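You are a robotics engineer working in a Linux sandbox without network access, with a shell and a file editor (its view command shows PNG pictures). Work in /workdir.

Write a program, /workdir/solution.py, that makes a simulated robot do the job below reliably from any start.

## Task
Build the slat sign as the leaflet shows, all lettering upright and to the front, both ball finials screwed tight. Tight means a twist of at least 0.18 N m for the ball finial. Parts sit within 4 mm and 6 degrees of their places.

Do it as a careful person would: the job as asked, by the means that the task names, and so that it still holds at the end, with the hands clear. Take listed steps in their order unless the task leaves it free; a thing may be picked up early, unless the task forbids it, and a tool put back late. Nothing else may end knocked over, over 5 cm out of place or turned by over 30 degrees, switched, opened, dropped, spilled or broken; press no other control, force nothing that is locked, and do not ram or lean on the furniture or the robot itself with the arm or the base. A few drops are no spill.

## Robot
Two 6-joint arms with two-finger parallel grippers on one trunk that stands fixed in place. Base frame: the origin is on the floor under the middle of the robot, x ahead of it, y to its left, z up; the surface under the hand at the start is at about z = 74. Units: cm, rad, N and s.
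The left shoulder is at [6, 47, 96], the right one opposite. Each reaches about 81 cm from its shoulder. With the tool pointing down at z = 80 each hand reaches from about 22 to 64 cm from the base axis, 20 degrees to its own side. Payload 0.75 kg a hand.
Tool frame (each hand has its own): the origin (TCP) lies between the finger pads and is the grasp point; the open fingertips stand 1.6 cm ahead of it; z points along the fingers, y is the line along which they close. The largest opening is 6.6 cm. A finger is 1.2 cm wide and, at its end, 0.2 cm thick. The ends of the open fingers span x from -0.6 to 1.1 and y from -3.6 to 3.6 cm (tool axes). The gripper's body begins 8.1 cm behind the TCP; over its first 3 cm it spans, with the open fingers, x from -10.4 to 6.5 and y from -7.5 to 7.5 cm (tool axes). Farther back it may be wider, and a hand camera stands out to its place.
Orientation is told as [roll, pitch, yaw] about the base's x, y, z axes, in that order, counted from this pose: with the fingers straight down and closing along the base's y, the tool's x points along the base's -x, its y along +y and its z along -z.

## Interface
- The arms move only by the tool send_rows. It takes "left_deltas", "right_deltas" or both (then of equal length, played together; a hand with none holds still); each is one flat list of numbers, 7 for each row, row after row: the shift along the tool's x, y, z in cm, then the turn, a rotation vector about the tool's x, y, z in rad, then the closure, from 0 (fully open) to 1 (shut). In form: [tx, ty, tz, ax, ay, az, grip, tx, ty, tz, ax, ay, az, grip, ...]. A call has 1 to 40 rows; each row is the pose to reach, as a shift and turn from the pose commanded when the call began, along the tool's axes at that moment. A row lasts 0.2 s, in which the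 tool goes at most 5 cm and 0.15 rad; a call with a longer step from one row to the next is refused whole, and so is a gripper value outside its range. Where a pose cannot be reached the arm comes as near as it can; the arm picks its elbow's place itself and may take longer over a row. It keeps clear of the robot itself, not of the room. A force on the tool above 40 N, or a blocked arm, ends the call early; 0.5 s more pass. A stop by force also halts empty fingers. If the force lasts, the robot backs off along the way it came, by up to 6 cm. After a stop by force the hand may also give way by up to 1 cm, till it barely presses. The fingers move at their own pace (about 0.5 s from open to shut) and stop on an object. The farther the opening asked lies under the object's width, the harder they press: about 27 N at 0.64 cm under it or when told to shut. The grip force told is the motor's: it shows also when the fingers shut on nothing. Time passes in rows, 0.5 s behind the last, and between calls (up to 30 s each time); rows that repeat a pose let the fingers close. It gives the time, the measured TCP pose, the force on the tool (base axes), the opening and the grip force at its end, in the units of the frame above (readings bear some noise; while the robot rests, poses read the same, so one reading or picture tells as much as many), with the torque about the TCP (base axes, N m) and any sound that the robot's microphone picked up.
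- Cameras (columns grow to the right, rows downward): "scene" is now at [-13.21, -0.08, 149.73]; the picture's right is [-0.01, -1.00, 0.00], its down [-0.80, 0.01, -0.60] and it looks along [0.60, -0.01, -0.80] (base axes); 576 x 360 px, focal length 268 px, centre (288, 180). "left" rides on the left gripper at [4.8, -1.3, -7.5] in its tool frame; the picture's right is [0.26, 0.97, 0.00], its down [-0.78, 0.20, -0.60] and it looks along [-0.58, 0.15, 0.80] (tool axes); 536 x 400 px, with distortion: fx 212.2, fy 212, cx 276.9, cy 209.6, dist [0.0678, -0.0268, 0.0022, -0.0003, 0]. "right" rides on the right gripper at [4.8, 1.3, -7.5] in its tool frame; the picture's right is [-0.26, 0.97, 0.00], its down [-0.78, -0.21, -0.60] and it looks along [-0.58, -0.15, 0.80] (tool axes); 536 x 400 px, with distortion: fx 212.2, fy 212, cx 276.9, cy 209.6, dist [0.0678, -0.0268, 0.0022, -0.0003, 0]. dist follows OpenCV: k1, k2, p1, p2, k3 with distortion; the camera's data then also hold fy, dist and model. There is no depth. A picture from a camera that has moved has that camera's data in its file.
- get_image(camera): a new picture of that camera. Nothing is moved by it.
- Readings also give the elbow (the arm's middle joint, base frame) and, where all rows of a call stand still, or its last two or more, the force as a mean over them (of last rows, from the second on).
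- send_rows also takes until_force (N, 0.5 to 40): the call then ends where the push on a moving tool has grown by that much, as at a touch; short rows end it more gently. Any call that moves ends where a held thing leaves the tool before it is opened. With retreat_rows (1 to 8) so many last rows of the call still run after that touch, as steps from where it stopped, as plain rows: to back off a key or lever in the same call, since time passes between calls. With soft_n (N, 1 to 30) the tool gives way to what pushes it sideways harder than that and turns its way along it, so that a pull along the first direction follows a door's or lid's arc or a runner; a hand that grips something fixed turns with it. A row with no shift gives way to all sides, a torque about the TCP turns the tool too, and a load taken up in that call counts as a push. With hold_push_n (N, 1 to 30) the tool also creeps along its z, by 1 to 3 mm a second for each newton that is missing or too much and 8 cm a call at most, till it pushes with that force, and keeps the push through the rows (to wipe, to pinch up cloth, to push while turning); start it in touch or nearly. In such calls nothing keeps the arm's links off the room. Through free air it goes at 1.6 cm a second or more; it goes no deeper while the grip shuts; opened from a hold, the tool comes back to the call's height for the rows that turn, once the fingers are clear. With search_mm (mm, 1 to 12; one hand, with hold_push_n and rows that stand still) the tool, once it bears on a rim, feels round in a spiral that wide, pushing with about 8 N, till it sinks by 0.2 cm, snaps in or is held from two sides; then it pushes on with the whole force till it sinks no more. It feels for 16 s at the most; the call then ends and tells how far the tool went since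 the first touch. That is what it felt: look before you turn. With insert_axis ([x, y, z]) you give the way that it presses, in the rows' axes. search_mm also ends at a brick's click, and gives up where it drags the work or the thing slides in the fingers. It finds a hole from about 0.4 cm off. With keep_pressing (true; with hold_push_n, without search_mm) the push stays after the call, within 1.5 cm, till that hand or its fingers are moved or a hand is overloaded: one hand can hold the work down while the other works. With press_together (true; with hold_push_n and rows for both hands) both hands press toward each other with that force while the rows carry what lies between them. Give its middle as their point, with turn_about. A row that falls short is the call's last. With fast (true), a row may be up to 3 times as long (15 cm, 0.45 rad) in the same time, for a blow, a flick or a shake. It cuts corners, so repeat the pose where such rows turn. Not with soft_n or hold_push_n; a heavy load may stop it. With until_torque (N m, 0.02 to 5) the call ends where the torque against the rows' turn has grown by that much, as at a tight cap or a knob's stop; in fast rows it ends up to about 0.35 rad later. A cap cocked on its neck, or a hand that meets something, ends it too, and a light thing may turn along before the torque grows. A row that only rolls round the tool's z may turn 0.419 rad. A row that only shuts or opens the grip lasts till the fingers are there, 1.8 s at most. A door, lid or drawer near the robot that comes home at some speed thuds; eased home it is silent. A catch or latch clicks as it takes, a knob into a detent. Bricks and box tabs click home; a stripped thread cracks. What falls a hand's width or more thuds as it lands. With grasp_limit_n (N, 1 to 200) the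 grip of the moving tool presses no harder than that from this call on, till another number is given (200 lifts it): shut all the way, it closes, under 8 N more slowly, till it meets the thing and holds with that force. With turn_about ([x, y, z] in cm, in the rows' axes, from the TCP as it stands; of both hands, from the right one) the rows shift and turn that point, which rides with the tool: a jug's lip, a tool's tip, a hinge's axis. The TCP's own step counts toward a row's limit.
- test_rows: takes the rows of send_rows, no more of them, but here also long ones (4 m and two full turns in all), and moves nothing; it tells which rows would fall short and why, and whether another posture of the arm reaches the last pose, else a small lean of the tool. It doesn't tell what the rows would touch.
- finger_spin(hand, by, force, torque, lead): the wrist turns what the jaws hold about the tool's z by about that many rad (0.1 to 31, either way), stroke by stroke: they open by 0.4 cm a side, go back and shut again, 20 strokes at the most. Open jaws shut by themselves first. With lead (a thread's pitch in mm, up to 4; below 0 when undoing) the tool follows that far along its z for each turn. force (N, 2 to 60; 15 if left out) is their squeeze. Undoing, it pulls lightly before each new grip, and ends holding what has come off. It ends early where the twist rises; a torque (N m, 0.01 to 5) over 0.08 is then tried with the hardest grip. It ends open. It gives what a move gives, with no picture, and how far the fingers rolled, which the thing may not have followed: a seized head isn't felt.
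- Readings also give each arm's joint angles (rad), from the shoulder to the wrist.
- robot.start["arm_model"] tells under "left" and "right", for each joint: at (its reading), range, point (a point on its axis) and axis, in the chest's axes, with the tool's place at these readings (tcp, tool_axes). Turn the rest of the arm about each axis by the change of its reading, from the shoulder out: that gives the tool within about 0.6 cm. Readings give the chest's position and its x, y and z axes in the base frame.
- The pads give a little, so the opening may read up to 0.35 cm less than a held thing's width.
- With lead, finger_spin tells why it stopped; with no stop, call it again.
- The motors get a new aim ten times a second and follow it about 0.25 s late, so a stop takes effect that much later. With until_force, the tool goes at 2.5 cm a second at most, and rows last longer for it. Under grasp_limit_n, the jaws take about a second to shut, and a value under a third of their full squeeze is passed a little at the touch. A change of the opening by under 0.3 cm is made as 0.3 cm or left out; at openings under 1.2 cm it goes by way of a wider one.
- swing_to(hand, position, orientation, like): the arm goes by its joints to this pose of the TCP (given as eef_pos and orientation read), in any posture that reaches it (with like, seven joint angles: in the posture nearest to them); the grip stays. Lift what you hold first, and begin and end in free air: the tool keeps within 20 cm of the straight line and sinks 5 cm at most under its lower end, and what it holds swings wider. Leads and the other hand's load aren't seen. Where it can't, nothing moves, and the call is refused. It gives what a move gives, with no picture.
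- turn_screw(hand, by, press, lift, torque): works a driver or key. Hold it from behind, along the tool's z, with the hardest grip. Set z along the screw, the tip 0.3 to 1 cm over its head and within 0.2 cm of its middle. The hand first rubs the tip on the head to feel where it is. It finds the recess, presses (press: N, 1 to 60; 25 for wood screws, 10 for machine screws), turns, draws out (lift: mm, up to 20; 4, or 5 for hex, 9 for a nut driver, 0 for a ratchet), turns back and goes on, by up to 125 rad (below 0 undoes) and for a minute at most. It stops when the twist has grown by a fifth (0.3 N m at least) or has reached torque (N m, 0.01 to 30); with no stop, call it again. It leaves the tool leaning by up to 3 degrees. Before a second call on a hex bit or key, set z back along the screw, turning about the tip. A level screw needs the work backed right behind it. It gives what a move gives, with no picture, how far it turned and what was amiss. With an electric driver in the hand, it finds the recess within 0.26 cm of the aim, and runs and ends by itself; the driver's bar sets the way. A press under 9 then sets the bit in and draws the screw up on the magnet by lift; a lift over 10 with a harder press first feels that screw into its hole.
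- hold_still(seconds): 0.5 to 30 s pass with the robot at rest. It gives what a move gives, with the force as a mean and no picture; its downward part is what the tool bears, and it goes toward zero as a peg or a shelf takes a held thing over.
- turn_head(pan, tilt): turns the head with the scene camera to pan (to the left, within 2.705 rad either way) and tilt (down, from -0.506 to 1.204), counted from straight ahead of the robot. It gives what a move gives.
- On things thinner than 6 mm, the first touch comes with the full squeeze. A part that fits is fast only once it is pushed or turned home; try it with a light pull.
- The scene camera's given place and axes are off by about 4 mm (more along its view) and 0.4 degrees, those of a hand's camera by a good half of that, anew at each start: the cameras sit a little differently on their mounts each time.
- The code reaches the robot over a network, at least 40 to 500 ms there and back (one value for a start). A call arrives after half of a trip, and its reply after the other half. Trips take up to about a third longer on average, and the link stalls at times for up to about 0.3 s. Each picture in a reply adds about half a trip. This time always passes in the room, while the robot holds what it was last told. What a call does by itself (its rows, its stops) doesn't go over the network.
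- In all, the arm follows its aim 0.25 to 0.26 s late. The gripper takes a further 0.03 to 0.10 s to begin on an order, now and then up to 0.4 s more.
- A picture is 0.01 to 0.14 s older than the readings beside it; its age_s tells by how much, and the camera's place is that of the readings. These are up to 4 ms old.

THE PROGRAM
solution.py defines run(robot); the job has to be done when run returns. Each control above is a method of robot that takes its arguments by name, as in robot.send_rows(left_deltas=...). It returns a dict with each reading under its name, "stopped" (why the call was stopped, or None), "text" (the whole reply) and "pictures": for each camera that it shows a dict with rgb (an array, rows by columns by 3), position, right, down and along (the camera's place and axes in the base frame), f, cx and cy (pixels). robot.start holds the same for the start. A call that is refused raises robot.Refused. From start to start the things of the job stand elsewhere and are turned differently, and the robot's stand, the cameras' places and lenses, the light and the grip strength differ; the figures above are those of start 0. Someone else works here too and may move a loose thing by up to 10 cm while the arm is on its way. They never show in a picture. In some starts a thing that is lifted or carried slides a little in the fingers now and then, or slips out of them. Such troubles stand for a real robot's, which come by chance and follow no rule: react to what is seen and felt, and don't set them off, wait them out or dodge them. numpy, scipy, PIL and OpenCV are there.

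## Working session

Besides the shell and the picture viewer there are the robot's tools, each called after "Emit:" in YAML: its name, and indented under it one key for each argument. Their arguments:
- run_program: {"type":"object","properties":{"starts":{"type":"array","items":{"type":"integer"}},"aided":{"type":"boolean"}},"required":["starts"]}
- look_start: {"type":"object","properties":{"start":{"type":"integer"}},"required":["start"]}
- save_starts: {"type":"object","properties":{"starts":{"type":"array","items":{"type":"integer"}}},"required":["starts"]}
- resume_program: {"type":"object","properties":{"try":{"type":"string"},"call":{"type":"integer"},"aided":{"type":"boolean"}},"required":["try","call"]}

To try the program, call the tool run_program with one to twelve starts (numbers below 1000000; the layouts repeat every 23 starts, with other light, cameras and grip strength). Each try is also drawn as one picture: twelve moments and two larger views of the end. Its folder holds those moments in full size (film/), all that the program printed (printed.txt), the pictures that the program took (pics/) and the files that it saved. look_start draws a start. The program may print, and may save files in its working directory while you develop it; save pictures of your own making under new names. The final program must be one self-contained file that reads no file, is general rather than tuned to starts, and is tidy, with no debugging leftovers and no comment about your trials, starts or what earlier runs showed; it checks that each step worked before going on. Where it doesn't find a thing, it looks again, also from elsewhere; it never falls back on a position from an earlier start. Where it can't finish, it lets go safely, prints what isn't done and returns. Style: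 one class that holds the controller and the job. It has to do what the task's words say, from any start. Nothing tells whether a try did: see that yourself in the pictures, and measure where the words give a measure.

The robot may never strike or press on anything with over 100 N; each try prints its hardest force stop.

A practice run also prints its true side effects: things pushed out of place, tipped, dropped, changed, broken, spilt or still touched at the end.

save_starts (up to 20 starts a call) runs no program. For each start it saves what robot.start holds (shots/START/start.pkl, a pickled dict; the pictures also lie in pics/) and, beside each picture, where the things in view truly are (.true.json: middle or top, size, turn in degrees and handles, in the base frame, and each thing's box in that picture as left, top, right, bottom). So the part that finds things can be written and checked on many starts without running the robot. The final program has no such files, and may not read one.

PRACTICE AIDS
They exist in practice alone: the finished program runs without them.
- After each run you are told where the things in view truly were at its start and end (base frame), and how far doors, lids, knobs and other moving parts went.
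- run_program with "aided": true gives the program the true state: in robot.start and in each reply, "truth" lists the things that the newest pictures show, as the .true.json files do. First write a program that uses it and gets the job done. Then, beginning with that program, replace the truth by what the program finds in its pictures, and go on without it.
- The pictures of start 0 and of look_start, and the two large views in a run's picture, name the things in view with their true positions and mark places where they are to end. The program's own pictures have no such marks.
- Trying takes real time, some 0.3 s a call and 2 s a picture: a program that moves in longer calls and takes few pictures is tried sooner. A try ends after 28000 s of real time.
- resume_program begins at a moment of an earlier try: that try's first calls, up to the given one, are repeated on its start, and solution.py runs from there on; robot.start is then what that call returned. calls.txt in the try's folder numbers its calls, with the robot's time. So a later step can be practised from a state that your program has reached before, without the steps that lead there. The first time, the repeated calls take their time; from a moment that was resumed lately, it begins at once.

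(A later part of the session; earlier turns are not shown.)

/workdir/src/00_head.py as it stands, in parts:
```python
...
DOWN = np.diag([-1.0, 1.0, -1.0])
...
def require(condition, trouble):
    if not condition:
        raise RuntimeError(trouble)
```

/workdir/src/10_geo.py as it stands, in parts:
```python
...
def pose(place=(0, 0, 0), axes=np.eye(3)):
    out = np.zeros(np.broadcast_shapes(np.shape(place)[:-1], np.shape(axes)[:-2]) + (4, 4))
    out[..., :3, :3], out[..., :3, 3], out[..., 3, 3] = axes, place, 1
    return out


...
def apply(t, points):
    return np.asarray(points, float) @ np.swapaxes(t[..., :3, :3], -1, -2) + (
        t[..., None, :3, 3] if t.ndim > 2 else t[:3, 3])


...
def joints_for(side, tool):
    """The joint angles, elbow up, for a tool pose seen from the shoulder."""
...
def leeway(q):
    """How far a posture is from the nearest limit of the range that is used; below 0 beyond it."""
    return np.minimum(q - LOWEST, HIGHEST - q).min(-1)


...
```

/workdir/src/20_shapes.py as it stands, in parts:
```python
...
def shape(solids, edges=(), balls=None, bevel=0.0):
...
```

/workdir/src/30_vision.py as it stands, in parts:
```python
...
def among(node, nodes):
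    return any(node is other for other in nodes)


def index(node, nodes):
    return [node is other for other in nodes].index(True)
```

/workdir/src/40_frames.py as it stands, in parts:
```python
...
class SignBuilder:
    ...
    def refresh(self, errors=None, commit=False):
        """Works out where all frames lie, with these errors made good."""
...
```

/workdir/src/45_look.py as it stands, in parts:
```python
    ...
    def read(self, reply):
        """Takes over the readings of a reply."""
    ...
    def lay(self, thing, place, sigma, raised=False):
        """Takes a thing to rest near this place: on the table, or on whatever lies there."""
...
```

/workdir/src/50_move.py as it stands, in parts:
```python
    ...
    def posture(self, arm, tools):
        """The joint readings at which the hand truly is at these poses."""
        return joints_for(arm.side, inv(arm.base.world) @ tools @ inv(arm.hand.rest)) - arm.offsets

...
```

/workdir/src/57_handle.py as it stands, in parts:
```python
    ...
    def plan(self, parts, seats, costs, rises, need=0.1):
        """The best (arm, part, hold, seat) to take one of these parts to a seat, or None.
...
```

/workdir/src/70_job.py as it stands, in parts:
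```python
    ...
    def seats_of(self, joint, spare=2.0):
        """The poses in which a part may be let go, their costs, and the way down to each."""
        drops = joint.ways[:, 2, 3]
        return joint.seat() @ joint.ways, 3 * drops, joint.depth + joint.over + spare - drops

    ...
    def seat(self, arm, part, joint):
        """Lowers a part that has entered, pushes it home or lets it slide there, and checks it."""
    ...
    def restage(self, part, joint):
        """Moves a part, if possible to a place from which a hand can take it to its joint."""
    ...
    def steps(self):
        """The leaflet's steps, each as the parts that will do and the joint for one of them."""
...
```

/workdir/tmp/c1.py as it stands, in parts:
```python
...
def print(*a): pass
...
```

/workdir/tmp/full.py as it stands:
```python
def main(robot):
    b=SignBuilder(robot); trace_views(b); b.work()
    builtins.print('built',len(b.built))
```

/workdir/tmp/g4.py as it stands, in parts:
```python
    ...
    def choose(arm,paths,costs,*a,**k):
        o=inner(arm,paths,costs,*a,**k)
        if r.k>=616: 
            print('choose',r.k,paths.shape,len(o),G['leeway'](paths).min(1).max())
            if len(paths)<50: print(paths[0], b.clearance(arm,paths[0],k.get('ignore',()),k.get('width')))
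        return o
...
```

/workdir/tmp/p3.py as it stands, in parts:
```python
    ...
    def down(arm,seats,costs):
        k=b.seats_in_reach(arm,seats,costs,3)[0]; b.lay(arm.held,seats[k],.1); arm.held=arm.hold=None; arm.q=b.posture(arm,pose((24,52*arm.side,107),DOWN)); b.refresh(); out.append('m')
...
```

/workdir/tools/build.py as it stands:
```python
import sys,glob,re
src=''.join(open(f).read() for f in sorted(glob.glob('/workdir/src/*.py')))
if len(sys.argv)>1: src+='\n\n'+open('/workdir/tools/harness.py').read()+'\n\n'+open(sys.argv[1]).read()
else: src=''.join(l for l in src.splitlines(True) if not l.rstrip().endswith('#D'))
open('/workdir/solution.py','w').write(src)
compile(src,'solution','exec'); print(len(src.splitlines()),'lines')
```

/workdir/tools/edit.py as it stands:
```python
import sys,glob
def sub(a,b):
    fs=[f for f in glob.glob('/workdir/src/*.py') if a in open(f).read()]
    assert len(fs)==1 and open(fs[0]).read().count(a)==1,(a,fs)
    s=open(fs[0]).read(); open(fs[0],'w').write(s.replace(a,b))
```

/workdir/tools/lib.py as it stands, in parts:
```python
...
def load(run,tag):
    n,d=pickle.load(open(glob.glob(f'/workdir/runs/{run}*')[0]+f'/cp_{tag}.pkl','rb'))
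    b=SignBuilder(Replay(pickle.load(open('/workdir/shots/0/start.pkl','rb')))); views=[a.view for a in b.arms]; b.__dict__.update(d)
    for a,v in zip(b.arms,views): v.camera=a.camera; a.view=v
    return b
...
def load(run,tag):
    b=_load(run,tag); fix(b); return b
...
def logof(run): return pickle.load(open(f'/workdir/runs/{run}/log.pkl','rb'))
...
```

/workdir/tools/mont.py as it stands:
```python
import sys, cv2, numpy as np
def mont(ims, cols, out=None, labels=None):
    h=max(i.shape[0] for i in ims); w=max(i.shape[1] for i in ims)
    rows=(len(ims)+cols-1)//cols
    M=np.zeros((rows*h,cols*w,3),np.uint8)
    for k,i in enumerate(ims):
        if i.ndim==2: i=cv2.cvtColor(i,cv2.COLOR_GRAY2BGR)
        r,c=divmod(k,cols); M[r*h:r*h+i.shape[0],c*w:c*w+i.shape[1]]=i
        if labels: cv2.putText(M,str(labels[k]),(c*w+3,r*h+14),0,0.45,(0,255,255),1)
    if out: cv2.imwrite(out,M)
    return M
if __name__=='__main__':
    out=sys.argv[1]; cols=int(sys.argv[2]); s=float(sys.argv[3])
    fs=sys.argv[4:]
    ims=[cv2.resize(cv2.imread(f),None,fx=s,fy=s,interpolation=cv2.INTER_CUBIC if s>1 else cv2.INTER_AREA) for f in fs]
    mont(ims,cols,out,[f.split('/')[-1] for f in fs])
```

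View /workdir/runs/064_start170/film.png

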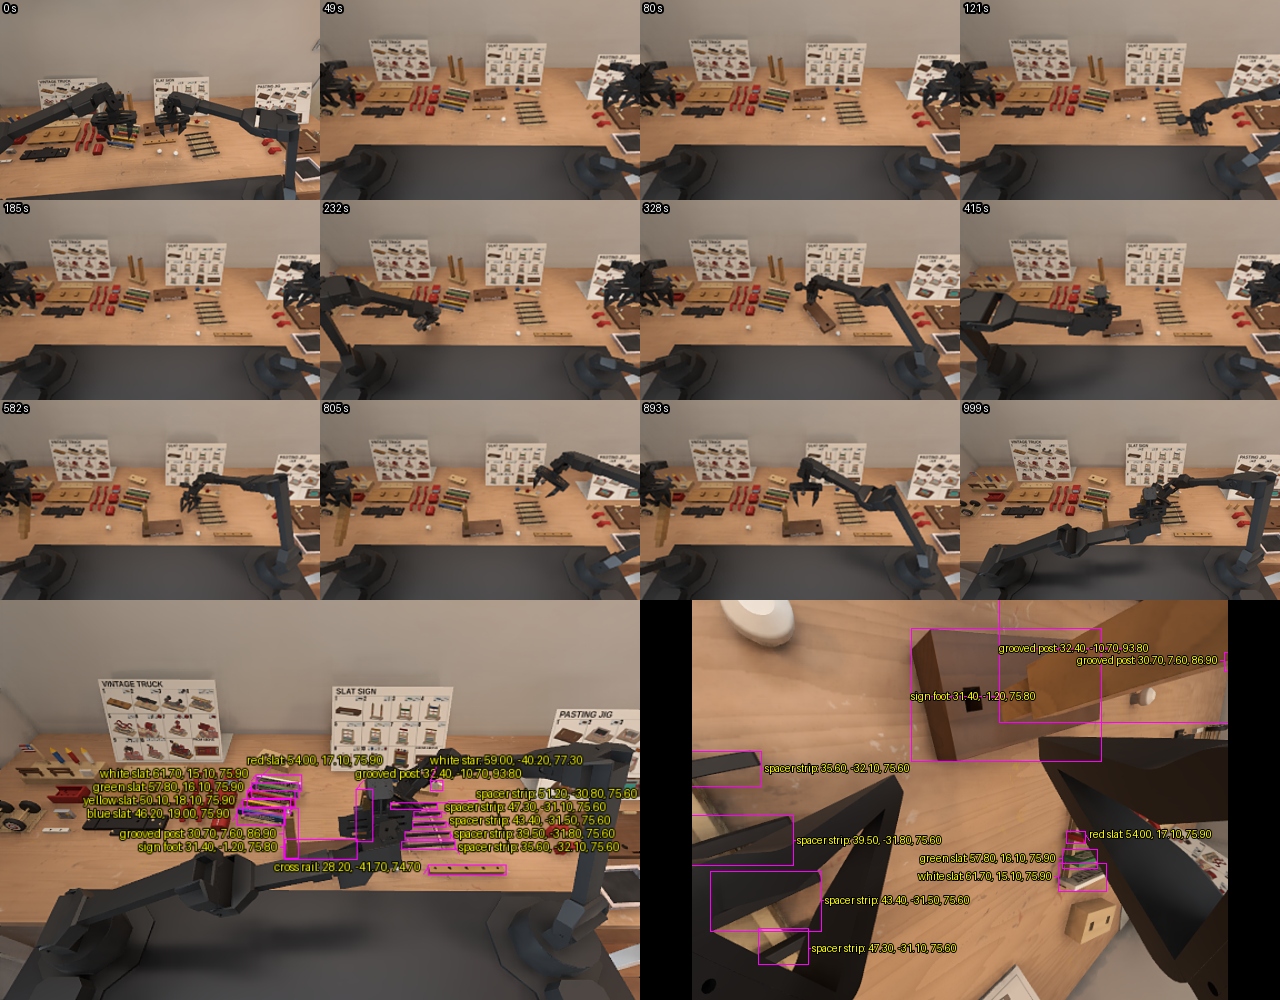

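```bash
cd /workdir && cat src/10_geo.py | sed -n 75,137p; cat > tmp/q1.py <<'E'
import sys; sys.path.insert(0,'/workdir/tools')
from lib import *
import builtins
L=logof('064_start170')
for k in list(range(255,268))+list(range(320,366,3))+list(range(440,448)):
    n,kw,r=L[k]
    if isinstance(r,dict) and 'left_joint angles' in r: builtins.print(k,n,np.delete(r['left_joint angles'],2),r['left_eef_pos'],[l for l in r['text'].split('\n') if 'reach' in l])
for t in ('trouble266','trouble364','trouble388','trouble447'):
    b=load('064_start170',t); a=b.left
    builtins.print(t,a.q,joints_for(1,a.aim),a.offsets,a.drag.T)
builtins.print(L[0][2]['arm_model']['left']['range'])
E
python tmp/q1.py
```

```text
    axes = t[:3, :3]
    return np.block([[axes, np.cross(t[:3, 3], axes.T).T], [0 * axes, axes]])


def yaw_of(t):
    return np.arctan2(t[..., 1, 0], t[..., 0, 0])


def grid(*ranges):
    """All combinations of these values, as one flat array for each range."""
    return [g.ravel() for g in np.meshgrid(*ranges, indexing="ij")]


def joint_axes(side):
    return np.array([-side * Z, Y, Y, -side * Z, Y, -side * Z])


def chain(side, q):
    """The frames of the six joints and of the tool, seen from the shoulder (left: side = 1)."""
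    steps = 0 * Z, 0 * Z, UPPER_ARM, FOREARM * Z, 0 * Z, 0 * Z
    frames = [np.eye(4)]
    for step, axis, angle in zip(steps, joint_axes(side), np.moveaxis(q, -1, 0)):
        frames.append(frames[-1] @ pose(step, rot(np.multiply.outer(angle, axis))))
    return np.stack(frames[1:] + [frames[-1] @ shift(z=HAND)], -3)


def joints_for(side, tool):
    """The joint angles, elbow up, for a tool pose seen from the shoulder."""
    x, y, z = np.moveaxis(tool[..., :3, 3] - HAND * tool[..., :3, 2], -1, 0)
    upper, crank = length(UPPER_ARM), np.arctan2(UPPER_ARM[0], UPPER_ARM[2])
    cosine = (x * x + y * y + z * z - upper ** 2 - FOREARM ** 2) / (2 * upper * FOREARM)
    bend, swing = np.arccos(np.clip(cosine, -1, 1)), np.arctan2(y, x)
    lift = np.arctan2(np.hypot(x, y), z) - np.arctan2(np.sin(bend), upper / FOREARM + np.cos(bend))
    m = inv(turn(Z, swing) @ turn(Y, lift + bend)) @ tool
    return np.stack([-side * swing, lift - crank, bend + crank,
                     -side * np.arctan2(m[..., 1, 2], m[..., 0, 2]),
                     np.arccos(np.clip(m[..., 2, 2], -1, 1)),
                     -side * np.arctan2(m[..., 2, 1], -m[..., 2, 0])], -1)


def leeway(q):
    """How far a posture is from the nearest limit of the range that is used; below 0 beyond it."""
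    return np.minimum(q - LOWEST, HIGHEST - q).min(-1)


def joint_screws(side, frames):
    axes = np.einsum("...jab,jb->...ja", frames[..., :6, :3, :3], joint_axes(side))
    return np.concatenate([np.cross(frames[..., :6, :3, 3], axes), axes], -1)


def sag(side, q):
    """How far the arm's own weight turns each of its soft joints."""
    frames = chain(side, q)
    shoulder, elbow, wrist, tool = (frames[..., j, :3, 3] for j in (1, 2, 3, 6))
    middles = np.stack([0.3 * shoulder + 0.7 * elbow, 0.6 * elbow + 0.4 * wrist,
                        0.15 * elbow + 0.85 * wrist, 0.7 * wrist + 0.3 * tool,
                        0.53 * wrist + 0.47 * tool - frames[..., 6, :3, 0]], -2)
    weights = np.outer(MASSES, -9.81 * Z) + 0 * middles
    loads = np.concatenate([weights, np.cross(middles, weights)], -1)
    carried = np.triu(np.ones((6, 6)))[:, 1:] @ loads
    return GIVE * (joint_screws(side, frames) * carried).sum(-1) / 100


255 send_rows [ 1.41  1.19  0.28 -0.99  1.61  1.46] [31.91, -10.02, 93.68] []
256 hold_still [ 1.41  1.19  0.28 -0.99  1.61  1.46] [31.9, -10.01, 93.7] []
258 send_rows [ 1.41  1.19  0.27 -0.99  1.61  1.46] [31.89, -10.02, 93.72] []
259 send_rows [ 1.42  1.19  0.27 -0.99  1.61  1.46] [31.82, -10.05, 93.72] []
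260 hold_still [ 1.42  1.19  0.27 -0.99  1.61  1.46] [31.82, -10.05, 93.73] []
262 send_rows [ 1.41  1.16  0.4  -1.    1.54  1.52] [32.07, -10.16, 91.93] []
263 send_rows [ 1.41  1.17  0.35 -1.    1.56  1.51] [32.09, -10.24, 92.7] []
264 send_rows [ 1.41  1.17  0.38 -1.    1.55  1.52] [32.12, -10.21, 92.25] []
265 send_rows [ 1.41  1.17  0.37 -1.    1.56  1.52] [32.13, -10.14, 92.44] []
266 send_rows [ 1.41  1.2   0.27 -1.    1.58  1.48] [32.15, -10.34, 93.15] []
267 send_rows [ 1.41  0.9   0.89 -1.04  1.31  1.86] [32.15, -8.83, 92.81] []
320 send_rows [ 1.44  1.16  0.3  -1.09  1.59  1.47] [31.61, -10.45, 96.81] []
323 send_rows [ 1.44  1.16  0.3  -1.1   1.59  1.47] [31.59, -10.47, 96.8] []
329 send_rows [ 1.43  1.13  0.43 -1.11  1.55  1.57] [31.95, -10.18, 94.85] []
332 send_rows [ 1.44  1.14  0.43 -1.11  1.55  1.57] [31.71, -10.17, 94.38] []
335 hold_still [ 1.44  1.14  0.43 -1.11  1.55  1.57] [31.69, -10.25, 94.52] []
341 send_rows [ 1.43  1.13  0.47 -1.11  1.53  1.57] [31.97, -10.08, 93.85] []
344 send_rows [ 1.44  1.12  0.48 -1.11  1.53  1.58] [31.88, -10.16, 93.84] []
347 hold_still [ 1.44  1.12  0.46 -1.11  1.54  1.57] [31.92, -10.21, 94.37] []
353 send_rows [ 1.44  1.12  0.48 -1.11  1.53  1.58] [31.89, -10.11, 93.89] []
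356 send_rows [ 1.44  1.12  0.48 -1.11  1.53  1.57] [31.86, -10.18, 93.9] []
359 hold_still [ 1.44  1.13  0.42 -1.11  1.55  1.56] [31.72, -10.27, 94.98] []
365 send_rows [ 1.43  0.92  0.85 -1.14  1.39  1.86] [31.84, -8.81, 95.17] []
440 send_rows [ 0.63  0.54  1.01 -0.35  1.4   0.99] [53.86, 20.39, 100.9] []
441 send_rows [ 1.44  1.19  0.23 -1.12  1.61  1.43] [31.71, -10.42, 97.45] []
442 hold_still [ 1.44  1.19  0.23 -1.12  1.61  1.43] [31.7, -10.42, 97.44] []
444 send_rows [ 1.44  1.19  0.23 -1.12  1.61  1.43] [31.69, -10.42, 97.44] []
445 send_rows [ 1.44  1.18  0.22 -1.12  1.61  1.43] [31.63, -10.43, 98.09] []
446 hold_still [ 1.44  1.18  0.22 -1.12  1.61  1.43] [31.63, -10.43, 98.1] []
trouble266 [ 1.41  1.19  0.3  -1.    1.57  1.49] [ 1.42  1.16  0.31 -1.01  1.57  1.5 ] [-0.01  0.   -0.01  0.05 -0.02 -0.03] [[-0.   -0.01  0.01 -0.   -0.    0.01]
 [ 0.    0.01  0.    0.    0.    0.  ]]
trouble364 [ 1.44  1.19  0.33 -1.11  1.58  1.52] [ 1.44  1.15  0.36 -1.12  1.57  1.53] [-0.01  0.   -0.01  0.04 -0.02 -0.03] [[-0.   -0.    0.   -0.   -0.    0.  ]
 [ 0.01  0.01  0.    0.    0.    0.  ]]
trouble388 [ 1.44  1.14  0.35 -1.11  1.58  1.51] [ 1.44  1.13  0.33 -1.12  1.58  1.5 ] [-0.01  0.   -0.01  0.04 -0.02 -0.03] [[-0.    0.    0.   -0.    0.    0.  ]
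 [ 0.01  0.01  0.01  0.    0.    0.  ]]
trouble447 [ 1.44  1.2   0.2  -1.12  1.62  1.42] [ 1.44  1.14  0.28 -1.13  1.59  1.46] [-0.01  0.   -0.01  0.04 -0.02 -0.03] [[-0.   -0.    0.   -0.   -0.    0.01]
 [ 0.01  0.01  0.01  0.    0.01  0.  ]]
[[-3.05433, 3.05433], [-1.81514, 1.22173], [0.0, 0.0], [0.03491, 3.10669], [-3.05433, 3.05433], [-1.8326, 2.19911], [-3.05433, 3.05433]]
```

```bash
cd /workdir && cat > tmp/q2.py <<'E'
import pickle,glob,re,numpy as np
np.set_printoptions(precision=2,suppress=True,linewidth=200)
for run in sorted(glob.glob('runs/06[04]_*')):
    txt=open(run+'/dbg.txt').read(); cp={m[1]:int(m[2]) for m in re.finditer(r'checkpoint (\w+) call (\d+)',txt)}
    if '2' not in cp: continue
    L=pickle.load(open(run+'/log.pkl','rb'))
    out=[]
    tags=['haul']+[str(i) for i in range(1,19)]
    for i,(a,b) in enumerate(zip(tags,tags[1:])):
        if b not in cp: break
        seg=txt[txt.index(f'checkpoint {a} call'):txt.index(f'checkpoint {b} call')]
        arm=re.findall(r'take .* (left|right) short',seg)[-1]; k=int(re.findall(r'# (\d+) seen',seg[:seg.rindex('\nin ')])[-2])
        q=np.delete(L[k-1][2][arm+'_joint angles'],2)
        end=cp.get(f'on{i}',cp[b])
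        if i==1: first=(arm,q,re.findall(r'plan post (.*)',seg)[-1],end-cp[a])
        elif q[2]<0.65: out.append(f'{i}:{q[2]:.2f}/{end-cp[a]}')
    print(run[-3:],*first[1:],'|',*out)
E
python tmp/q2.py
```

```text
150 [ 1.36  0.79  0.89 -0.65  1.36  1.41] left [-0.   -0.7  12.    1.82  1.82 -0.66] 2.793 53 |
151 [ 1.43  0.79  0.96 -0.73  1.31  1.55] left [-0.   -0.7  10.    1.82  1.82 -0.66] 2.84 65 |
153 [ 1.41  0.87  0.84 -0.8   1.35  1.57] left [-0.   -0.7  10.    1.82  1.82 -0.66] 2.793 75 |
154 [ 1.3   0.52  1.52 -1.09  0.43  1.37] left [-0.49 -0.49 12.    2.32  0.96 -1.21] 19.179 74 | 12:0.62/68
155 [ 1.4   0.98  0.6  -0.89  1.38  1.42] left [-0.   -0.7  12.    1.7   1.7  -0.79] 3.694 93 |
156 [ 1.49  0.84  1.04 -1.23  1.22  1.79] left [-0.   -0.7  12.    1.52  1.52 -0.97] 4.767 72 |
158 [ 1.28  0.54  1.5  -1.08  0.49  1.41] left [-0.49 -0.49 12.    2.32  0.96 -1.21] 16.382 68 |
159 [ 1.35  0.88  0.82 -0.82  1.41  1.57] left [-0.   -0.7  12.    1.7   1.7  -0.79] 3.491 73 |
160 [ 1.38  0.95  0.68 -0.9   1.38  1.52] left [-0.   -0.7  12.    1.7   1.7  -0.79] 3.55 57 |
161 [ 1.33  0.61  1.33 -0.86  0.67  1.19] left [-0.49 -0.49 12.    2.39  0.99 -1.11] 17.702 62 |
163 [ 1.28  0.5   1.51 -0.82  0.44  0.99] left [-0.49 -0.49 12.    2.39  0.99 -1.11] 17.674 119 |
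164 [ 1.36  0.77  1.05 -0.82  1.19  1.67] left [-0.   -0.7  10.    1.82  1.82 -0.66] 2.793 105 |
165 [ 1.46  1.02  0.69 -1.11  1.48  1.56] left [-0.   -0.7  12.    1.52  1.52 -0.97] 11.235 57 |
166 [ 1.34  0.94  0.74 -0.8   1.36  1.48] left [-0.   -0.7  10.    1.76  1.76 -0.73] 3.142 92 |
167 [ 1.36  0.52  1.46 -0.85  0.64  1.23] left [-0.49 -0.49 12.    2.39  0.99 -1.11] 16.91 59 |
168 [ 1.36  0.54  1.73 -1.98  0.67  2.34] left [-0.49 -0.49 12.    2.01  0.83 -1.54] 11.821 73 |
169 [ 1.49  0.85  1.02 -1.2   1.29  1.77] left [-0.   -0.7  12.    1.52  1.52 -0.97] 7.167 82 |
171 [ 1.3   0.5   1.5  -0.81  0.46  0.87] left [-0.49 -0.49 12.    2.39  0.99 -1.11] 18.144 61 |
172 [ 1.3   0.53  1.44 -0.82  0.52  1.02] left [-0.49 -0.49 12.    2.39  0.99 -1.11] 16.91 82 | 12:0.64/43
173 [ 1.38  0.78  1.04 -0.81  1.25  1.57] left [-0.   -0.7  10.    1.82  1.82 -0.66] 2.793 109 |
174 [ 1.44  0.81  0.91 -0.8   1.36  1.55] left [-0.   -0.7  12.    1.76  1.76 -0.73] 3.142 88 |
```

```bash
cd /workdir && cat > tmp/ed.py <<'E'
import sys; sys.path.insert(0,'/workdir/tools')
from edit import sub
sub('''seats, costs, rises, **options):
        """The cheapest of these seats and ways of holding at which a hand can set a part down.

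        It returns {cost: (seat, way)}. The costs come as a row for each seat. Of very many
        pairs, only a sample is tried.
''','''seats, costs, rises, bend=0.5, **options):
        """The cheapest of these seats and ways of holding at which a hand can set a part down.

        It returns {cost: (seat, way)}. The costs come as a row for each seat. Of very many
        pairs, only a sample is tried. Fine moves need some bend in the elbow.
''')
sub('''        best = self.choose(arm, paths, costs.ravel()[pairs], enough=0.6, width=opening,
                           ignore=[part, *arm.other.body], **options)
        return {cost + 1e-9 * i: (seat[i], way[i]) for i, cost in best.items()}
''','''        bent = np.flatnonzero(paths[..., 2].min(1) > bend)
        best = self.choose(arm, paths[bent], costs.ravel()[pairs[bent]], enough=0.6, width=opening,
                           ignore=[part, *arm.other.body], **options)
        return {cost + 1e-9 * i: (seat[bent[i]], way[bent[i]]) for i, cost in best.items()}
''')
sub('''                             need=-0.25, stretch=0.04, count=6)''','''                             bend=0.42, need=-0.25, stretch=0.04, count=6)''')
sub('''        require(leeway(joints_for(arm.side, aims)).min() > -0.07, "a move is out of reach")
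''','''        require(leeway(joints_for(arm.side, aims)).min() > min(leeway(arm.q), 0) - 0.07,
                "a move is out of reach")
''')
E
python tmp/ed.py && awk 'length>100 && !/#D$/' src/*.py; python tools/build.py tmp/full.py; cat tmp/r5.py; cat tools/lib.py
```

```text
2437 lines
import sys; sys.path.insert(0,'/workdir/tools'); sys.path.insert(0,'/workdir/tmp')
from cov import *
def takes(b,part,need=0.1):
    out=[]
    for arm in b.arms:
        n=0
        for holds in part.holds:
            tools=part.world@holds.taken; tools=np.concatenate([tools,shift(z=holds.lift[0])@tools[:,2:]],1)
            n+=len(b.choose(arm,b.posture(arm,tools),holds.cost,need=need,enough=0.3,count=200,width=holds.opening[0],ignore=[b.surroundings,*arm.other.body]))
        out.append(n)
    return out
def places(b,part,joint,k):
    out=[]
    for arm in b.arms:
        holds=part.holds[k]; seats,costs,rises=b.seats_of(joint)
        out.append(len(b.placings(arm,part,holds.held,holds.opening[0],seats,np.add.outer(costs,holds.cost),rises,count=50)))
    return out
if __name__=='__main__':
  for run in sys.argv[1:]:
    for n in (3,5,7,9,11):
        if not os.path.exists(f'runs/{run}/cp_{n}.pkl'): continue
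        b=load(run,str(n)); parts,joint=step(b,n); part=parts[0]; T=part.world.copy(); row=[]
        for a in b.arms: a.q=b.posture(a,pose((24,52*a.side,107),DOWN))
        for roll,k in ((90,2),(-90,1)):
            P=T@shift(0,-np.sign(roll)*0.6,0.8+0.4)@turn(X,roll*DEG)@shift(z=-1.45); b.put(part,P,0); b.refresh()
            c=tryplan(b,part,joint); row.append((takes(b,part),takes(b,part,-0.3),places(b,part,joint,1),places(b,part,joint,2),c and round(c)))
        print(run,part.name,T[:2,3].round(),*row,flush=True)
import sys,pickle,json,glob,time,os; sys.path.insert(0,'/workdir/tools')
from mont import mont
exec(compile(''.join(open(f).read() for f in sorted(glob.glob('/workdir/src/*.py'))),'solution','exec'))
np.set_printoptions(precision=2,suppress=True,linewidth=200)
def survey(s):
    return pickle.load(open(glob.glob(f'/workdir/runs/00[89]_start{s}')[0]+'/log.pkl','rb'))
def truthpose(t): return upright(t['centre'][0],t['centre'][1],t['foot_top_z'][0],t['yaw']*DEG)
class Replay:
    Refused=KeyError
    def n(s): return 0
    def __init__(s,start): s.start=start; s.pic=None
    def get_image(s,camera): return {'pictures':{camera:s.pic}}
def overlay(b,v,nodes,s=2,crop=None,flip=False,col=(255,255,0)):
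    im=cv2.resize(v.rgb[:,:,::-1].astype(np.uint8),None,fx=s,fy=s,interpolation=cv2.INTER_CUBIC)
    nodes=[n for n in nodes if len(n.shape.edges) and all(l.known for l in lineage(n))]
    m=marks_of(v,nodes,b.blockers())
    if len(m.owner):
        for p in trace(v,m)[0]: cv2.circle(im,tuple((((p+.5)*s-.5)*16).astype(int)),6,col,-1,cv2.LINE_AA,4)
    if crop is not None:
        x0,y0,x1,y1=[int(c*s) for c in crop]; im=im[max(y0,0):y1,max(x0,0):x1]
    return im[::-1,::-1].copy() if flip else im
def wire(b,v,nodes,im,s=1,col=(0,255,0)):
    for n in nodes:
        P=n.shape.points
        for k in range(0,len(P)-7,8):
            B=apply(n.world,P[k:k+8])
            for i,j in [(0,1),(0,2),(0,4),(1,3),(1,5),(2,3),(2,6),(3,7),(4,5),(4,6),(5,7),(6,7)]:
                px,ok=project(v,np.linspace(B[i],B[j],30))
                for a,c,o in zip(px,px[1:],ok&np.roll(ok,-1)):
                    if o: cv2.line(im,tuple((((a+.5)*s-.5)*16).astype(int)),tuple((((c+.5)*s-.5)*16).astype(int)),col,1,cv2.LINE_AA,4)
    return im
def from_survey(s):
    L=survey(s); st=dict(L[0]['last']); s0=pickle.load(open('/workdir/shots/0/start.pkl','rb'))
    R=Replay(s0); b=SignBuilder(R); b.read(L[0]['last']); R.pic=L[0]['pic']
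    return b,b.picture(),L[0]['reply']['truth']

def topview(b,title='',sc=3.0,extra=()):
    im=np.full((int(72*sc),int(104*sc),3),255,np.uint8)
    P=lambda p:np.c_[(50-p[:,1])*sc,(84-p[:,0])*sc].astype(np.int32)
    for sd in(1,-1): cv2.circle(im,tuple(P(np.array([[6,47*sd]]))[0]),int(55*sc),(220,220,220))
    cv2.line(im,*map(tuple,P(np.array([[18.5,60],[18.5,-60]]))),(0,0,0))
    for n in b.things(but=[b.table,b.nodes[index(b.table,b.nodes)+1],b.surroundings,*b.left.body,*b.right.body]):
        col={'foot':(0,60,140),'cross rail':(0,160,220),'finial':(255,0,255)}.get(n.name,(120,120,120))
        cv2.polylines(im,[cv2.convexHull(P(apply(n.world,n.shape.points)))],True,col,1,cv2.LINE_AA)
    cv2.line(im,*map(tuple,P(apply(b.foot.world,[[-7,-4.3,0],[7,-4.3,0]]))),(0,0,255),2)
    for T in extra: cv2.polylines(im,[cv2.convexHull(P(apply(T,b.foot.shape.points)))],True,(0,180,0),1,cv2.LINE_AA); cv2.line(im,*map(tuple,P(apply(T,[[-7,-4.3,0],[7,-4.3,0]]))),(0,100,0),1)
    cv2.putText(im,str(title),(2,12),0,.45,(0,0,0)); return im
def layout(k):
    K=pickle.load(open('/workdir/tmp/layouts.pkl','rb'))[k]
    b=SignBuilder(Replay(pickle.load(open('/workdir/shots/0/start.pkl','rb'))))
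    for name,T in K.items():
        n=b.finials[int(name[1])] if name in('f0','f1') else getattr(b,name,None)
        if n is not None and T is not None and np.ndim(T)==2 and T[2,3]>1: b.lay(n,T,.5)
    for a in b.arms: a.q=b.posture(a,pose((24,52*a.side,107),DOWN))
    b.surroundings.shape=surroundings_shape(b.slat_rack.world[1,3]+11); b.refresh(); return b,K["s"]
def tile(ims,c):
    ims=ims+[np.full_like(ims[0],255)]*(-len(ims)%c); return np.vstack([np.hstack(ims[i:i+c]) for i in range(0,len(ims),c)])
def xyt(T): return np.r_[T[:3,3],yaw_of(T)/DEG]
def load(run,tag):
    n,d=pickle.load(open(glob.glob(f'/workdir/runs/{run}*')[0]+f'/cp_{tag}.pkl','rb'))
    b=SignBuilder(Replay(pickle.load(open('/workdir/shots/0/start.pkl','rb')))); views=[a.view for a in b.arms]; b.__dict__.update(d)
    for a,v in zip(b.arms,views): v.camera=a.camera; a.view=v
    return b
import zlib
_B=[None]
def snaps(run): return {s['call']:s for s in pickle.load(open(f'/workdir/snaps/{run}.pkl','rb')) if s['pic']}
def restore(s):
    if _B[0] is None: _B[0]=SignBuilder(Replay(pickle.load(open('/workdir/shots/0/start.pkl','rb'))))
    b=_B[0]; N=b.nodes; g=lambda i:None if i is None else N[i]
    for n,(name,rest,p,known,col) in zip(N,s['state']): n.name,n.rest,n.parent,n.known,n.colour=name,rest.copy(),g(p),known,col
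    k=6*len(s['state']); b.cov=np.frombuffer(zlib.decompress(s['cov'])).reshape(k,k).copy()
    for a,(q,o,w,h,lens) in zip(b.arms,s['arms']): a.q,a.offsets,a.width,a.held,a.lens=q.copy(),o.copy(),w,g(h),lens
    for k,v in s['lists'].items(): setattr(b,k,[N[i] for i in v])
    b.refresh(); p,=s['pic'].values()
    return b,view_of({**p,'rgb':cv2.imdecode(p['rgb'],1)},N[s['cam']]),[N[i] for i in s['nodes']]
_load=load
def load(run,tag):
    b=_load(run,tag); fix(b); return b
def fix(b):
    f=SignBuilder(Replay(pickle.load(open('/workdir/shots/0/start.pkl','rb'))))
    for old,new in zip(b.nodes,f.nodes):
        if old.name!='other kits': old.shape=new.shape
        for k,v in new.__dict__.items():
            if k in('holds','probes','stances') or not hasattr(old,k): setattr(old,k,v)
    b.racks=[b.post_rack,b.slat_rack,b.spacer_rack,b.star_rack]
    for a in b.arms: a.hold=getattr(a,'hold',None)
def logof(run): return pickle.load(open(f'/workdir/runs/{run}/log.pkl','rb'))
def dec(r):
    r=dict(r)
    if r.get('pictures'): r['pictures']={c:{**p,'rgb':cv2.imdecode(p['rgb'],1) if p['rgb'].ndim<3 else p['rgb']} for c,p in r['pictures'].items()}
    return r

def save(*a): pass
```

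```bash
cd /workdir && cat > tmp/q3.py <<'E'
import sys; sys.path.insert(0,'/workdir/tools')
from lib import *
import builtins,lib
lib.print=lambda *a,**k:None
def prep(run,tag,n):
    b=load(run,tag)
    for a in b.arms: a.q=b.posture(a,pose((24,52*a.side,107),DOWN))
    b.refresh(); parts,joint=list(itertools.islice(b.steps(),n+1))[-1]
    return b,[p for p in parts if not among(p,b.built)],joint
for run in sys.argv[2:]:
    run=os.path.basename(run); row=[]
    if sys.argv[1]=='all':
        for n in range(18):
            tag='haul' if n==0 else str(n)
            if not os.path.exists(f'runs/{run}/cp_{tag}.pkl'): continue
            b,parts,joint=prep(run,tag,n); p=b.plan(parts,*b.seats_of(joint)); row.append(p and round(b.cost))
    else:
        if not os.path.exists(f'runs/{run}/cp_1.pkl'): continue
        b,parts,joint=prep(run,'1',1); p=b.plan(parts,*b.seats_of(joint)); row.append(p and round(b.cost)); t=time.time()
        def move(part,seats,costs):
            p=b.plan([part],seats,costs,3); row.append((p[0].name,round(b.cost),apply(seats[0],part.shape.middle).round().tolist(),seats[0][:2,2].round(1).tolist())); b.lay(part,seats[0],.2)
        b.move=move
        for k in range(3):
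            b.restage(parts[0],joint); p=b.plan(parts,*b.seats_of(joint)); row.append(p and (p[0].name,round(b.cost)))
            if p: break
        row.append(round(time.time()-t))
    builtins.print(run[-3:],*row,flush=True)
E
(python tmp/q3.py post runs/064_* > tmp/q3a.txt 2>&1 &) ; timeout 560 python tmp/q3.py all runs/064_*; cat tmp/q3a.txt
```

```text
163 3 18 30 23 17 10 6 4 1 1 1 1 0 0 0 3 0 7
164 3 3 29 22 17 10 6 3 2 1 1 1 1 0 0 1 1 0
165 3 11 29 20 17 11 6 11 1 1 1 1 0 1 0 1 0 1
166 3 3 29 22 17 10 7 2 1 1 1 1 0 0 0 8 4 14
167 3 17 29 23 17 10 6 2 1 1 1 1 0 0 0 3 2 4
168 3 12 30 31 17 10 7 14 1 1 1 1 0 0 0 1 0 2
169 3 7 30 21 17 15 6 8 1 1 1 1 0 0 0 1 0 0
170 6 None
171 3 18 29 23 17 10 6 3 1 1 1 1 0 0 0 6 4 8
172 3 17 30 22 17 16 8 4 1 1 1 1 0 0 0 2 0 2
173 3 3 30 23 18 10 6 3 1 1 1 1 0 0 0 1 0 1
174 3 3 30 23 18 11 6 5 1 1 1 1 0 0 0 4 2 7
163 18 ('left', 22, [28.0, 38.0, 75.0], [0.5, 0.9]) ('left', 6) 1
164 3 ('left', 15, [28.0, 40.0, 75.0], [0.0, 1.0]) ('left', 4) 2
165 11 ('left', 32, [36.0, 24.0, 75.0], [-0.0, -1.0]) ('left', 9) 8
166 3 ('left', 8, [28.0, 40.0, 75.0], [0.0, 1.0]) ('left', 3) 2
Traceback (most recent call last):
  File "/workdir/tmp/q3.py", line 24, in <module>
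    b.restage(parts[0],joint); p=b.plan(parts,*b.seats_of(joint)); row.append(p and (p[0].name,round(b.cost)))
    ~~~~~~~~~^^^^^^^^^^^^^^^^
  File "solution", line 2129, in restage
  File "solution", line 70, in require
    for n,(name,rest,p,known,col) in zip(N,s['state']): n.name,n.rest,n.parent,n.known,n.colour=name,rest.copy(),g(p),known,col
        ^^^^^^^^^^^^^^^^^^^^^^^^^^^
RuntimeError: no hand can take the post
```

```bash
cd /workdir && sed -i 's/^            b.restage(parts\[0\],joint); p=/            try: b.restage(parts[0],joint)\n            except RuntimeError: row.append("FAIL"); break\n            p=/' tmp/q3.py && (python tmp/q3.py post runs/060_* > tmp/q3a.txt 2>&1 &) ; timeout 560 python tmp/q3.py post runs/064_start16[789] runs/064_start17*; sleep 20; cat tmp/q3a.txt
```

```text
167 17 FAIL 9
168 12 ('left', 10, [28.0, 34.0, 75.0], [0.5, 0.9]) ('left', 4) 1
169 7 ('left', 37, [46.0, -10.0, 75.0], [0.0, 1.0]) ('right', 28) 10
170 None ('left', 11, [28.0, 40.0, 75.0], [0.0, 1.0]) ('left', 24) 1
171 18 ('left', 22, [28.0, 40.0, 75.0], [-0.0, -1.0]) ('left', 3) 1
172 17 FAIL 8
173 3 ('left', 11, [42.0, 2.0, 75.0], [0.5, 0.9]) ('left', 4) 7
174 3 ('left', 10, [28.0, 40.0, 75.0], [0.0, 1.0]) ('left', 5) 1
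150 3 ('left', 30, [46.0, 10.0, 75.0], [0.9, 0.5]) ('left', 7) 16
151 3 ('left', 17, [28.0, 40.0, 75.0], [-0.0, -1.0]) ('left', 3) 2
153 3 ('left', 27, [46.0, -10.0, 75.0], [0.0, 1.0]) ('left', 20) 4
154 19 ('left', 21, [28.0, 38.0, 75.0], [0.0, 1.0]) ('left', 3) 1
155 4 ('left', 8, [28.0, 40.0, 75.0], [-0.0, -1.0]) ('left', 4) 2
156 5 ('left', 8, [28.0, 36.0, 75.0], [0.0, 1.0]) ('left', 3) 1
157 11 ('left', 14, [28.0, 40.0, 75.0], [0.0, 1.0]) ('left', 17) 1
158 16 FAIL 13
159 3 ('left', 14, [36.0, 38.0, 75.0], [-0.0, -1.0]) ('left', 22) 1
160 4 ('left', 9, [32.0, 16.0, 75.0], [1.0, 0.0]) ('left', 10) 1
161 18 ('left', 11, [26.0, 34.0, 75.0], [0.5, 0.9]) None ('left', 8, [28.0, 38.0, 75.0], [0.5, -0.9]) None ('left', 8, [28.0, 38.0, 75.0], [0.5, -0.9]) None 11
```

```bash
cd /workdir && cat src/60_haul.py; grep -v option runs/064_start170/dbg.txt | sed -n '/checkpoint clear/,/checkpoint haul/p' | cut -c1-150 | tail -12; grep -h "^foot" runs/0{58,59,60,64}_*/dbg.txt | tr -s ' ' | tr '\n' ' '
```

```text
    # ----------------------------------------------------------------------- hauling the foot

    def chart(self):
        """Works out what it costs to haul the foot to the site, from each place by each hole."""
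        counts = 35, 33, 49
        places = CHART_CORNER + CHART_CELL * np.stack(grid(*map(np.arange, counts)), 1)
        frames = upright(*places.T[:2], TABLE, places[:, 2])
        others = self.obstacles(self.foot)
        floor = np.stack(grid(np.arange(0, 90, 0.5), np.arange(-45, 45, 0.5), TABLE + 1.3), 1)
        free = np.minimum(gaps(floor, others), gaps(floor - Z, others)).reshape(180, 180)
        free -= 0.5 * distance_transform_edt(free < 0)
        rim = np.stack(grid(np.linspace(-11.5, 11.5, 13), np.linspace(-4.25, 4.25, 5), 0), 1)
        rim = rim[(np.abs(rim[:, 0]) > 11) | (np.abs(rim[:, 1]) > 4)]
        cells = (2 * apply(frames, rim) + 90 * Y).T[:2]
        room = map_coordinates(free, cells, order=1, mode="nearest")
        crowding = 3 * np.maximum(2 - room.min(0).reshape(counts), 0) ** 2.5
        holes = apply(frames, np.outer([-1, 1], POST_X * X))
        spans = np.min([length((holes - arm.base.world[:3, 3])[..., :2]).T
                        for arm in self.free_arms()], 0)
        tolls = 1 + crowding + 0.3 * np.maximum(spans - 64, 0).reshape(2, *counts) ** 2
        values = [np.minimum(unrest(places).reshape(counts) + crowding, 500)] * 2
        for k in [0, 1] * 45:
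            ends, risks = hauled(places[:, None], 2 * k - 1, HAULS[:12])
            onward = (charted(tolls[k] + values[k], ends) + risks).min(1).reshape(counts)
            values[k] = np.minimum(values[k], onward)
            values[1 - k] = np.minimum(values[1 - k], values[k] + tolls[k] + 4)
        return SimpleNamespace(crowding=crowding, tolls=tolls, values=values)

    def next_haul(self, chart, pinned, slack):
        """The hole to draw next and the places that the foot is to pass, or None if it may stay."""
        start = np.r_[self.foot.world[:2, 3], yaw_of(self.foot.world)][None]
        steps = np.stack(grid(HAULS[:-1], HAULS, HAULS))
        least, best = (unrest(start) + charted(chart.crowding, start))[0] - slack, None
        for k, hole in enumerate((-1, 1)):
            places, costs = [start], (hole != pinned) * (charted(chart.tolls[k], start) + 4)
            for step in steps:
                ends, risks = hauled(places[-1], hole, step)
                costs = costs + (charted(chart.tolls[k], ends) + risks - 0.3) * np.abs(step) / 3
                places.append(ends)
            costs += np.minimum(charted(chart.values[k], ends),
                                unrest(ends) + charted(chart.crowding, ends))
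            costs += 0.3 * np.abs(np.diff(steps, axis=0)).sum(0) / 3
            if costs.min() < least:
                x, y, yaw = np.array([at[costs.argmin()] for at in places[1:3]]).T
                least, best = costs.min(), (hole, upright(x, y, TABLE, yaw))
        return best

    def pin(self, arm, foot, hole, spin):
        """The tool's poses with its shut fingertips in a hole of the foot, corner to corner."""
        tips = (foot @ shift(hole * POST_X, 0, FOOT_HEIGHT - 0.55))[..., :3, 3]
        out = (tips - arm.base.world[:3, 3]) * (1, 1, 0)
        lean = np.arcsin(np.clip((length(out) - 56) / 22, 0, 0.8))
        return (pose(tips, rot(np.cross(unit(out), Z) * lean[..., None]))
                @ leaning(yaw_of(foot) + spin, 0) @ pose(0.15 * X - TIP))

    def hook(self, hole, way):
        """Sets shut fingertips into a hole of the foot; returns the arm and its spin."""
        foot, spins, options = self.foot, (np.arange(4) + 0.5) * np.pi / 2, {}
        for arm in self.free_arms():
            tools = self.pin(arm, np.array([foot.world, *way]), hole, spins[:, None])
            paths = self.posture(arm, np.concatenate([shift(z=1.2) @ tools[:, :1], tools], 1))
            costs = 8 * paths[:, -1, 1] + np.abs(paths[:, -1, 5])
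            for i, cost in self.choose(arm, paths, costs, enough=0.3, width=0, ignore=[
                    foot, *arm.other.body]).items():
                options[cost] = arm, spins[i]
        require(options, "no hand reaches the foot")
        arm, spin = options[min(options)]
        self.come_near(arm, foot, lambda: self.pin(arm, foot.world, hole, spin), OPEN)
        self.grip(arm, 0)
        for x, y in (0, 0), (0.25, 0), (0.1, 0.25), (0.1, -0.25), (-0.25, 0), (0.45, 0):
            goal = self.pin(arm, foot.world, hole, spin) @ shift(x, y)
            self.settle(arm, arm.hand, shift(z=1) @ goal, [TIP], 0.08)
            self.slide(arm, -Z, free=False)
            self.press(arm, -PIN_PRESS * Z)
            if self.look(arm, [foot]) and self.is_hooked(arm, hole):
                print('hooked', x, y) #D
                return arm, spin
            self.unhook(arm)
        raise RuntimeError("the fingertips did not get into the foot")

    def is_hooked(self, arm, hole):
        tip = apply(inv(self.foot.world) @ arm.hand.world, TIP) - (hole * POST_X, 0, FOOT_HEIGHT)
        return length(tip[:2]) < 0.8 and tip[2] < -0.05

    def unhook(self, arm):
        self.press(arm, 0 * Z)
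        self.slide(arm, 3 * Z, pace=1)

    def haul_foot(self):
        """The foot is too wide to grip. It is drawn to the site by its holes, one at a time."""
        foot, chart, hooked, pinned, friction = self.foot, self.chart(), None, 0, 10.0
        for count in range(45):
            hole, way = self.next_haul(chart, pinned if hooked else 0, 2 + 0.3 * count) or (0, None)
            if hooked:
                arm, spin = hooked
                path = hole == pinned and self.posture(arm, self.pin(arm, way, hole, spin))
                if hole != pinned or not self.choose(arm, path[None], 0, -0.3, stretch=0.03,
                                                     ignore=[foot]):
                    hooked = self.unhook(arm)
            if not hole:
                return
            if not hooked:
                hooked, pinned = self.hook(hole, way), hole
                continue
            start, goal = apply(np.array([foot.world, way[-1]]), [hole * POST_X * X])[:, 0]
            press = PIN_PRESS - np.clip(self.reply[arm.name + "_ft_force"][2] - 12, 0, 10)
            self.follow(arm, path, 0.7, friction * unit(goal - start) - press * Z)
            step = (apply(arm.hand.world, TIP) - start) * (1, 1, 0)
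            friction = np.clip(friction + 3 * (goal - start - step) @ unit(goal - start), 3, 20)
            place = np.r_[foot.world[:2, 3], yaw_of(foot.world)]
            for _ in range(4):
                place, _ = hauled(place, hole, (step[0] + 1j * step[1]) / 4)
            self.lay(foot, upright(*place[:2], TABLE, place[2]), 0.7)
            print('haul', hole, arm.name, goal - start, step, friction, xyt(foot.world)) #D
            if not (self.look(arm, [foot]) and self.is_hooked(arm, hole)):
                hooked = self.unhook(arm)
                self.seek(foot)
            print('   ', xyt(foot.world), apply(inv(self.foot.world) @ arm.hand.world, TIP), self.reply[arm.name + '_ft_force']) #D
        raise RuntimeError("the foot did not get to the site")
    [  38.35   -9.66   74.   -132.44] [-8.61 -0.35  3.38] [2.9, -5.4, 3.4]
haul -1 right [-5.2  3.  -0. ] [-4.8   2.58  0.  ] 20.0 [  35.49   -8.42   74.   -117.21]
    [  35.8    -8.44   74.   -117.42] [-8.76 -0.33  3.28] [6.9, -2.4, 5.2]
haul -1 right [-5.2  3.  -0. ] [-4.39  2.54  0.  ] 20.0 [  33.43   -6.65   74.   -103.47]
    [  33.71   -6.73   74.   -103.52] [-8.91 -0.33  3.29] [6.2, -4.5, 6.2]
haul -1 right [-4.1  4.1 -0. ] [-1.79  3.15  0.  ] 20.0 [ 32.9   -3.76  74.   -97.11]
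    [ 33.05  -3.85  74.   -95.75] [-9.17 -0.24  3.2 ] [5.2, -12.3, 7.8]
haul -1 right [-1.5  2.6 -0. ] [-0.6  2.4  0. ] 20.0 [ 32.79  -1.48  74.   -93.56]
    [ 32.8   -1.72  74.   -93.75] [-9.17 -0.06  2.98] [1.1, -12.2, 6.1]
haul -1 right [-1.5  0.   0. ] [-2.98  0.31  0.  ] 15.569 [ 31.12  -1.4   74.   -85.42]
    [ 31.21  -1.38  74.   -85.29] [-8.86 -0.09  2.95] [6.7, 9.2, 1.0]
== checkpoint haul call 171 cpu 49 MB 325
foot [ 31.81 0.36 74. -89.6 ] foot [ 27.48 0.29 74. -94.19] foot [ 29.97 -2.28 74. -89.51] foot [ 31.3 -0.72 74. -88.85] foot [ 32.27 -0.32 74. -92.04] foot [ 30.72 -1.25 74. -90. ] foot [ 24.33 -3.79 74. -89.56] foot [ 29.39 -1.03 74. -90.94] foot [ 31.24 1.27 74. -86.92] foot [ 33.41 -1.31 74. -90.85] foot [ 28.35 -1.35 74. -87.06] foot [ 30.64 -0.34 74. -95.96] foot [ 33.16 1.36 74. -92.02] foot [ 28.71 -2.2 74. -90.19] foot [ 33.33 0.37 74. -95.1 ] foot [ 27.46 -1.64 74. -85.66] foot [ 27.78 -1.93 74. -87.99] foot [ 30.14 -0.63 74. -96.21] foot [ 32.58 -0.01 74. -88.91] foot [ 31.9 -0.92 74. -86.54] foot [ 32.3 -0.33 74. -97.65] foot [ 28.67 -1.24 74. -85.49] foot [ 29.93 0.94 74. -93.13] foot [ 27.52 0.63 74. -93.47] foot [ 29.31 -0.06 74. -89.52] foot [ 31.21 -0.21 74. -87.73] foot [ 32.45 -1.59 74. -91.63] foot [ 31.93 -0.3 74. -94.3 ] foot [ 24.33 -3.13 74. -90.18] foot [ 31.27 -1.05 74. -86.02] foot [ 32.71 1.18 74. -87.51] foot [ 32.43 -0.52 74. -88.59] foot [ 29.18 -1.68 74. -83.54] foot [ 30.78 -0.58 74. -93.88] foot [ 32.31 1.72 74. -92.56] foot [ 30.61 -1.29 74. -88.87] foot [ 33.44 0.15 74. -88.18] foot [ 27. -0.47 74. -85.44] foot [ 28.23 -1.51 74. -91.35] foot [ 30.31 0.21 74. -93.14] foot [ 31.21 -1.38 74. -85.29] foot [ 30.63 -0.39 74. -96.49] foot [ 29.98 -0.71 74. -89.3 ] foot [ 30.31 0.94 74. -93.91] foot [ 27.75 0.3 74. -92.53] 
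```

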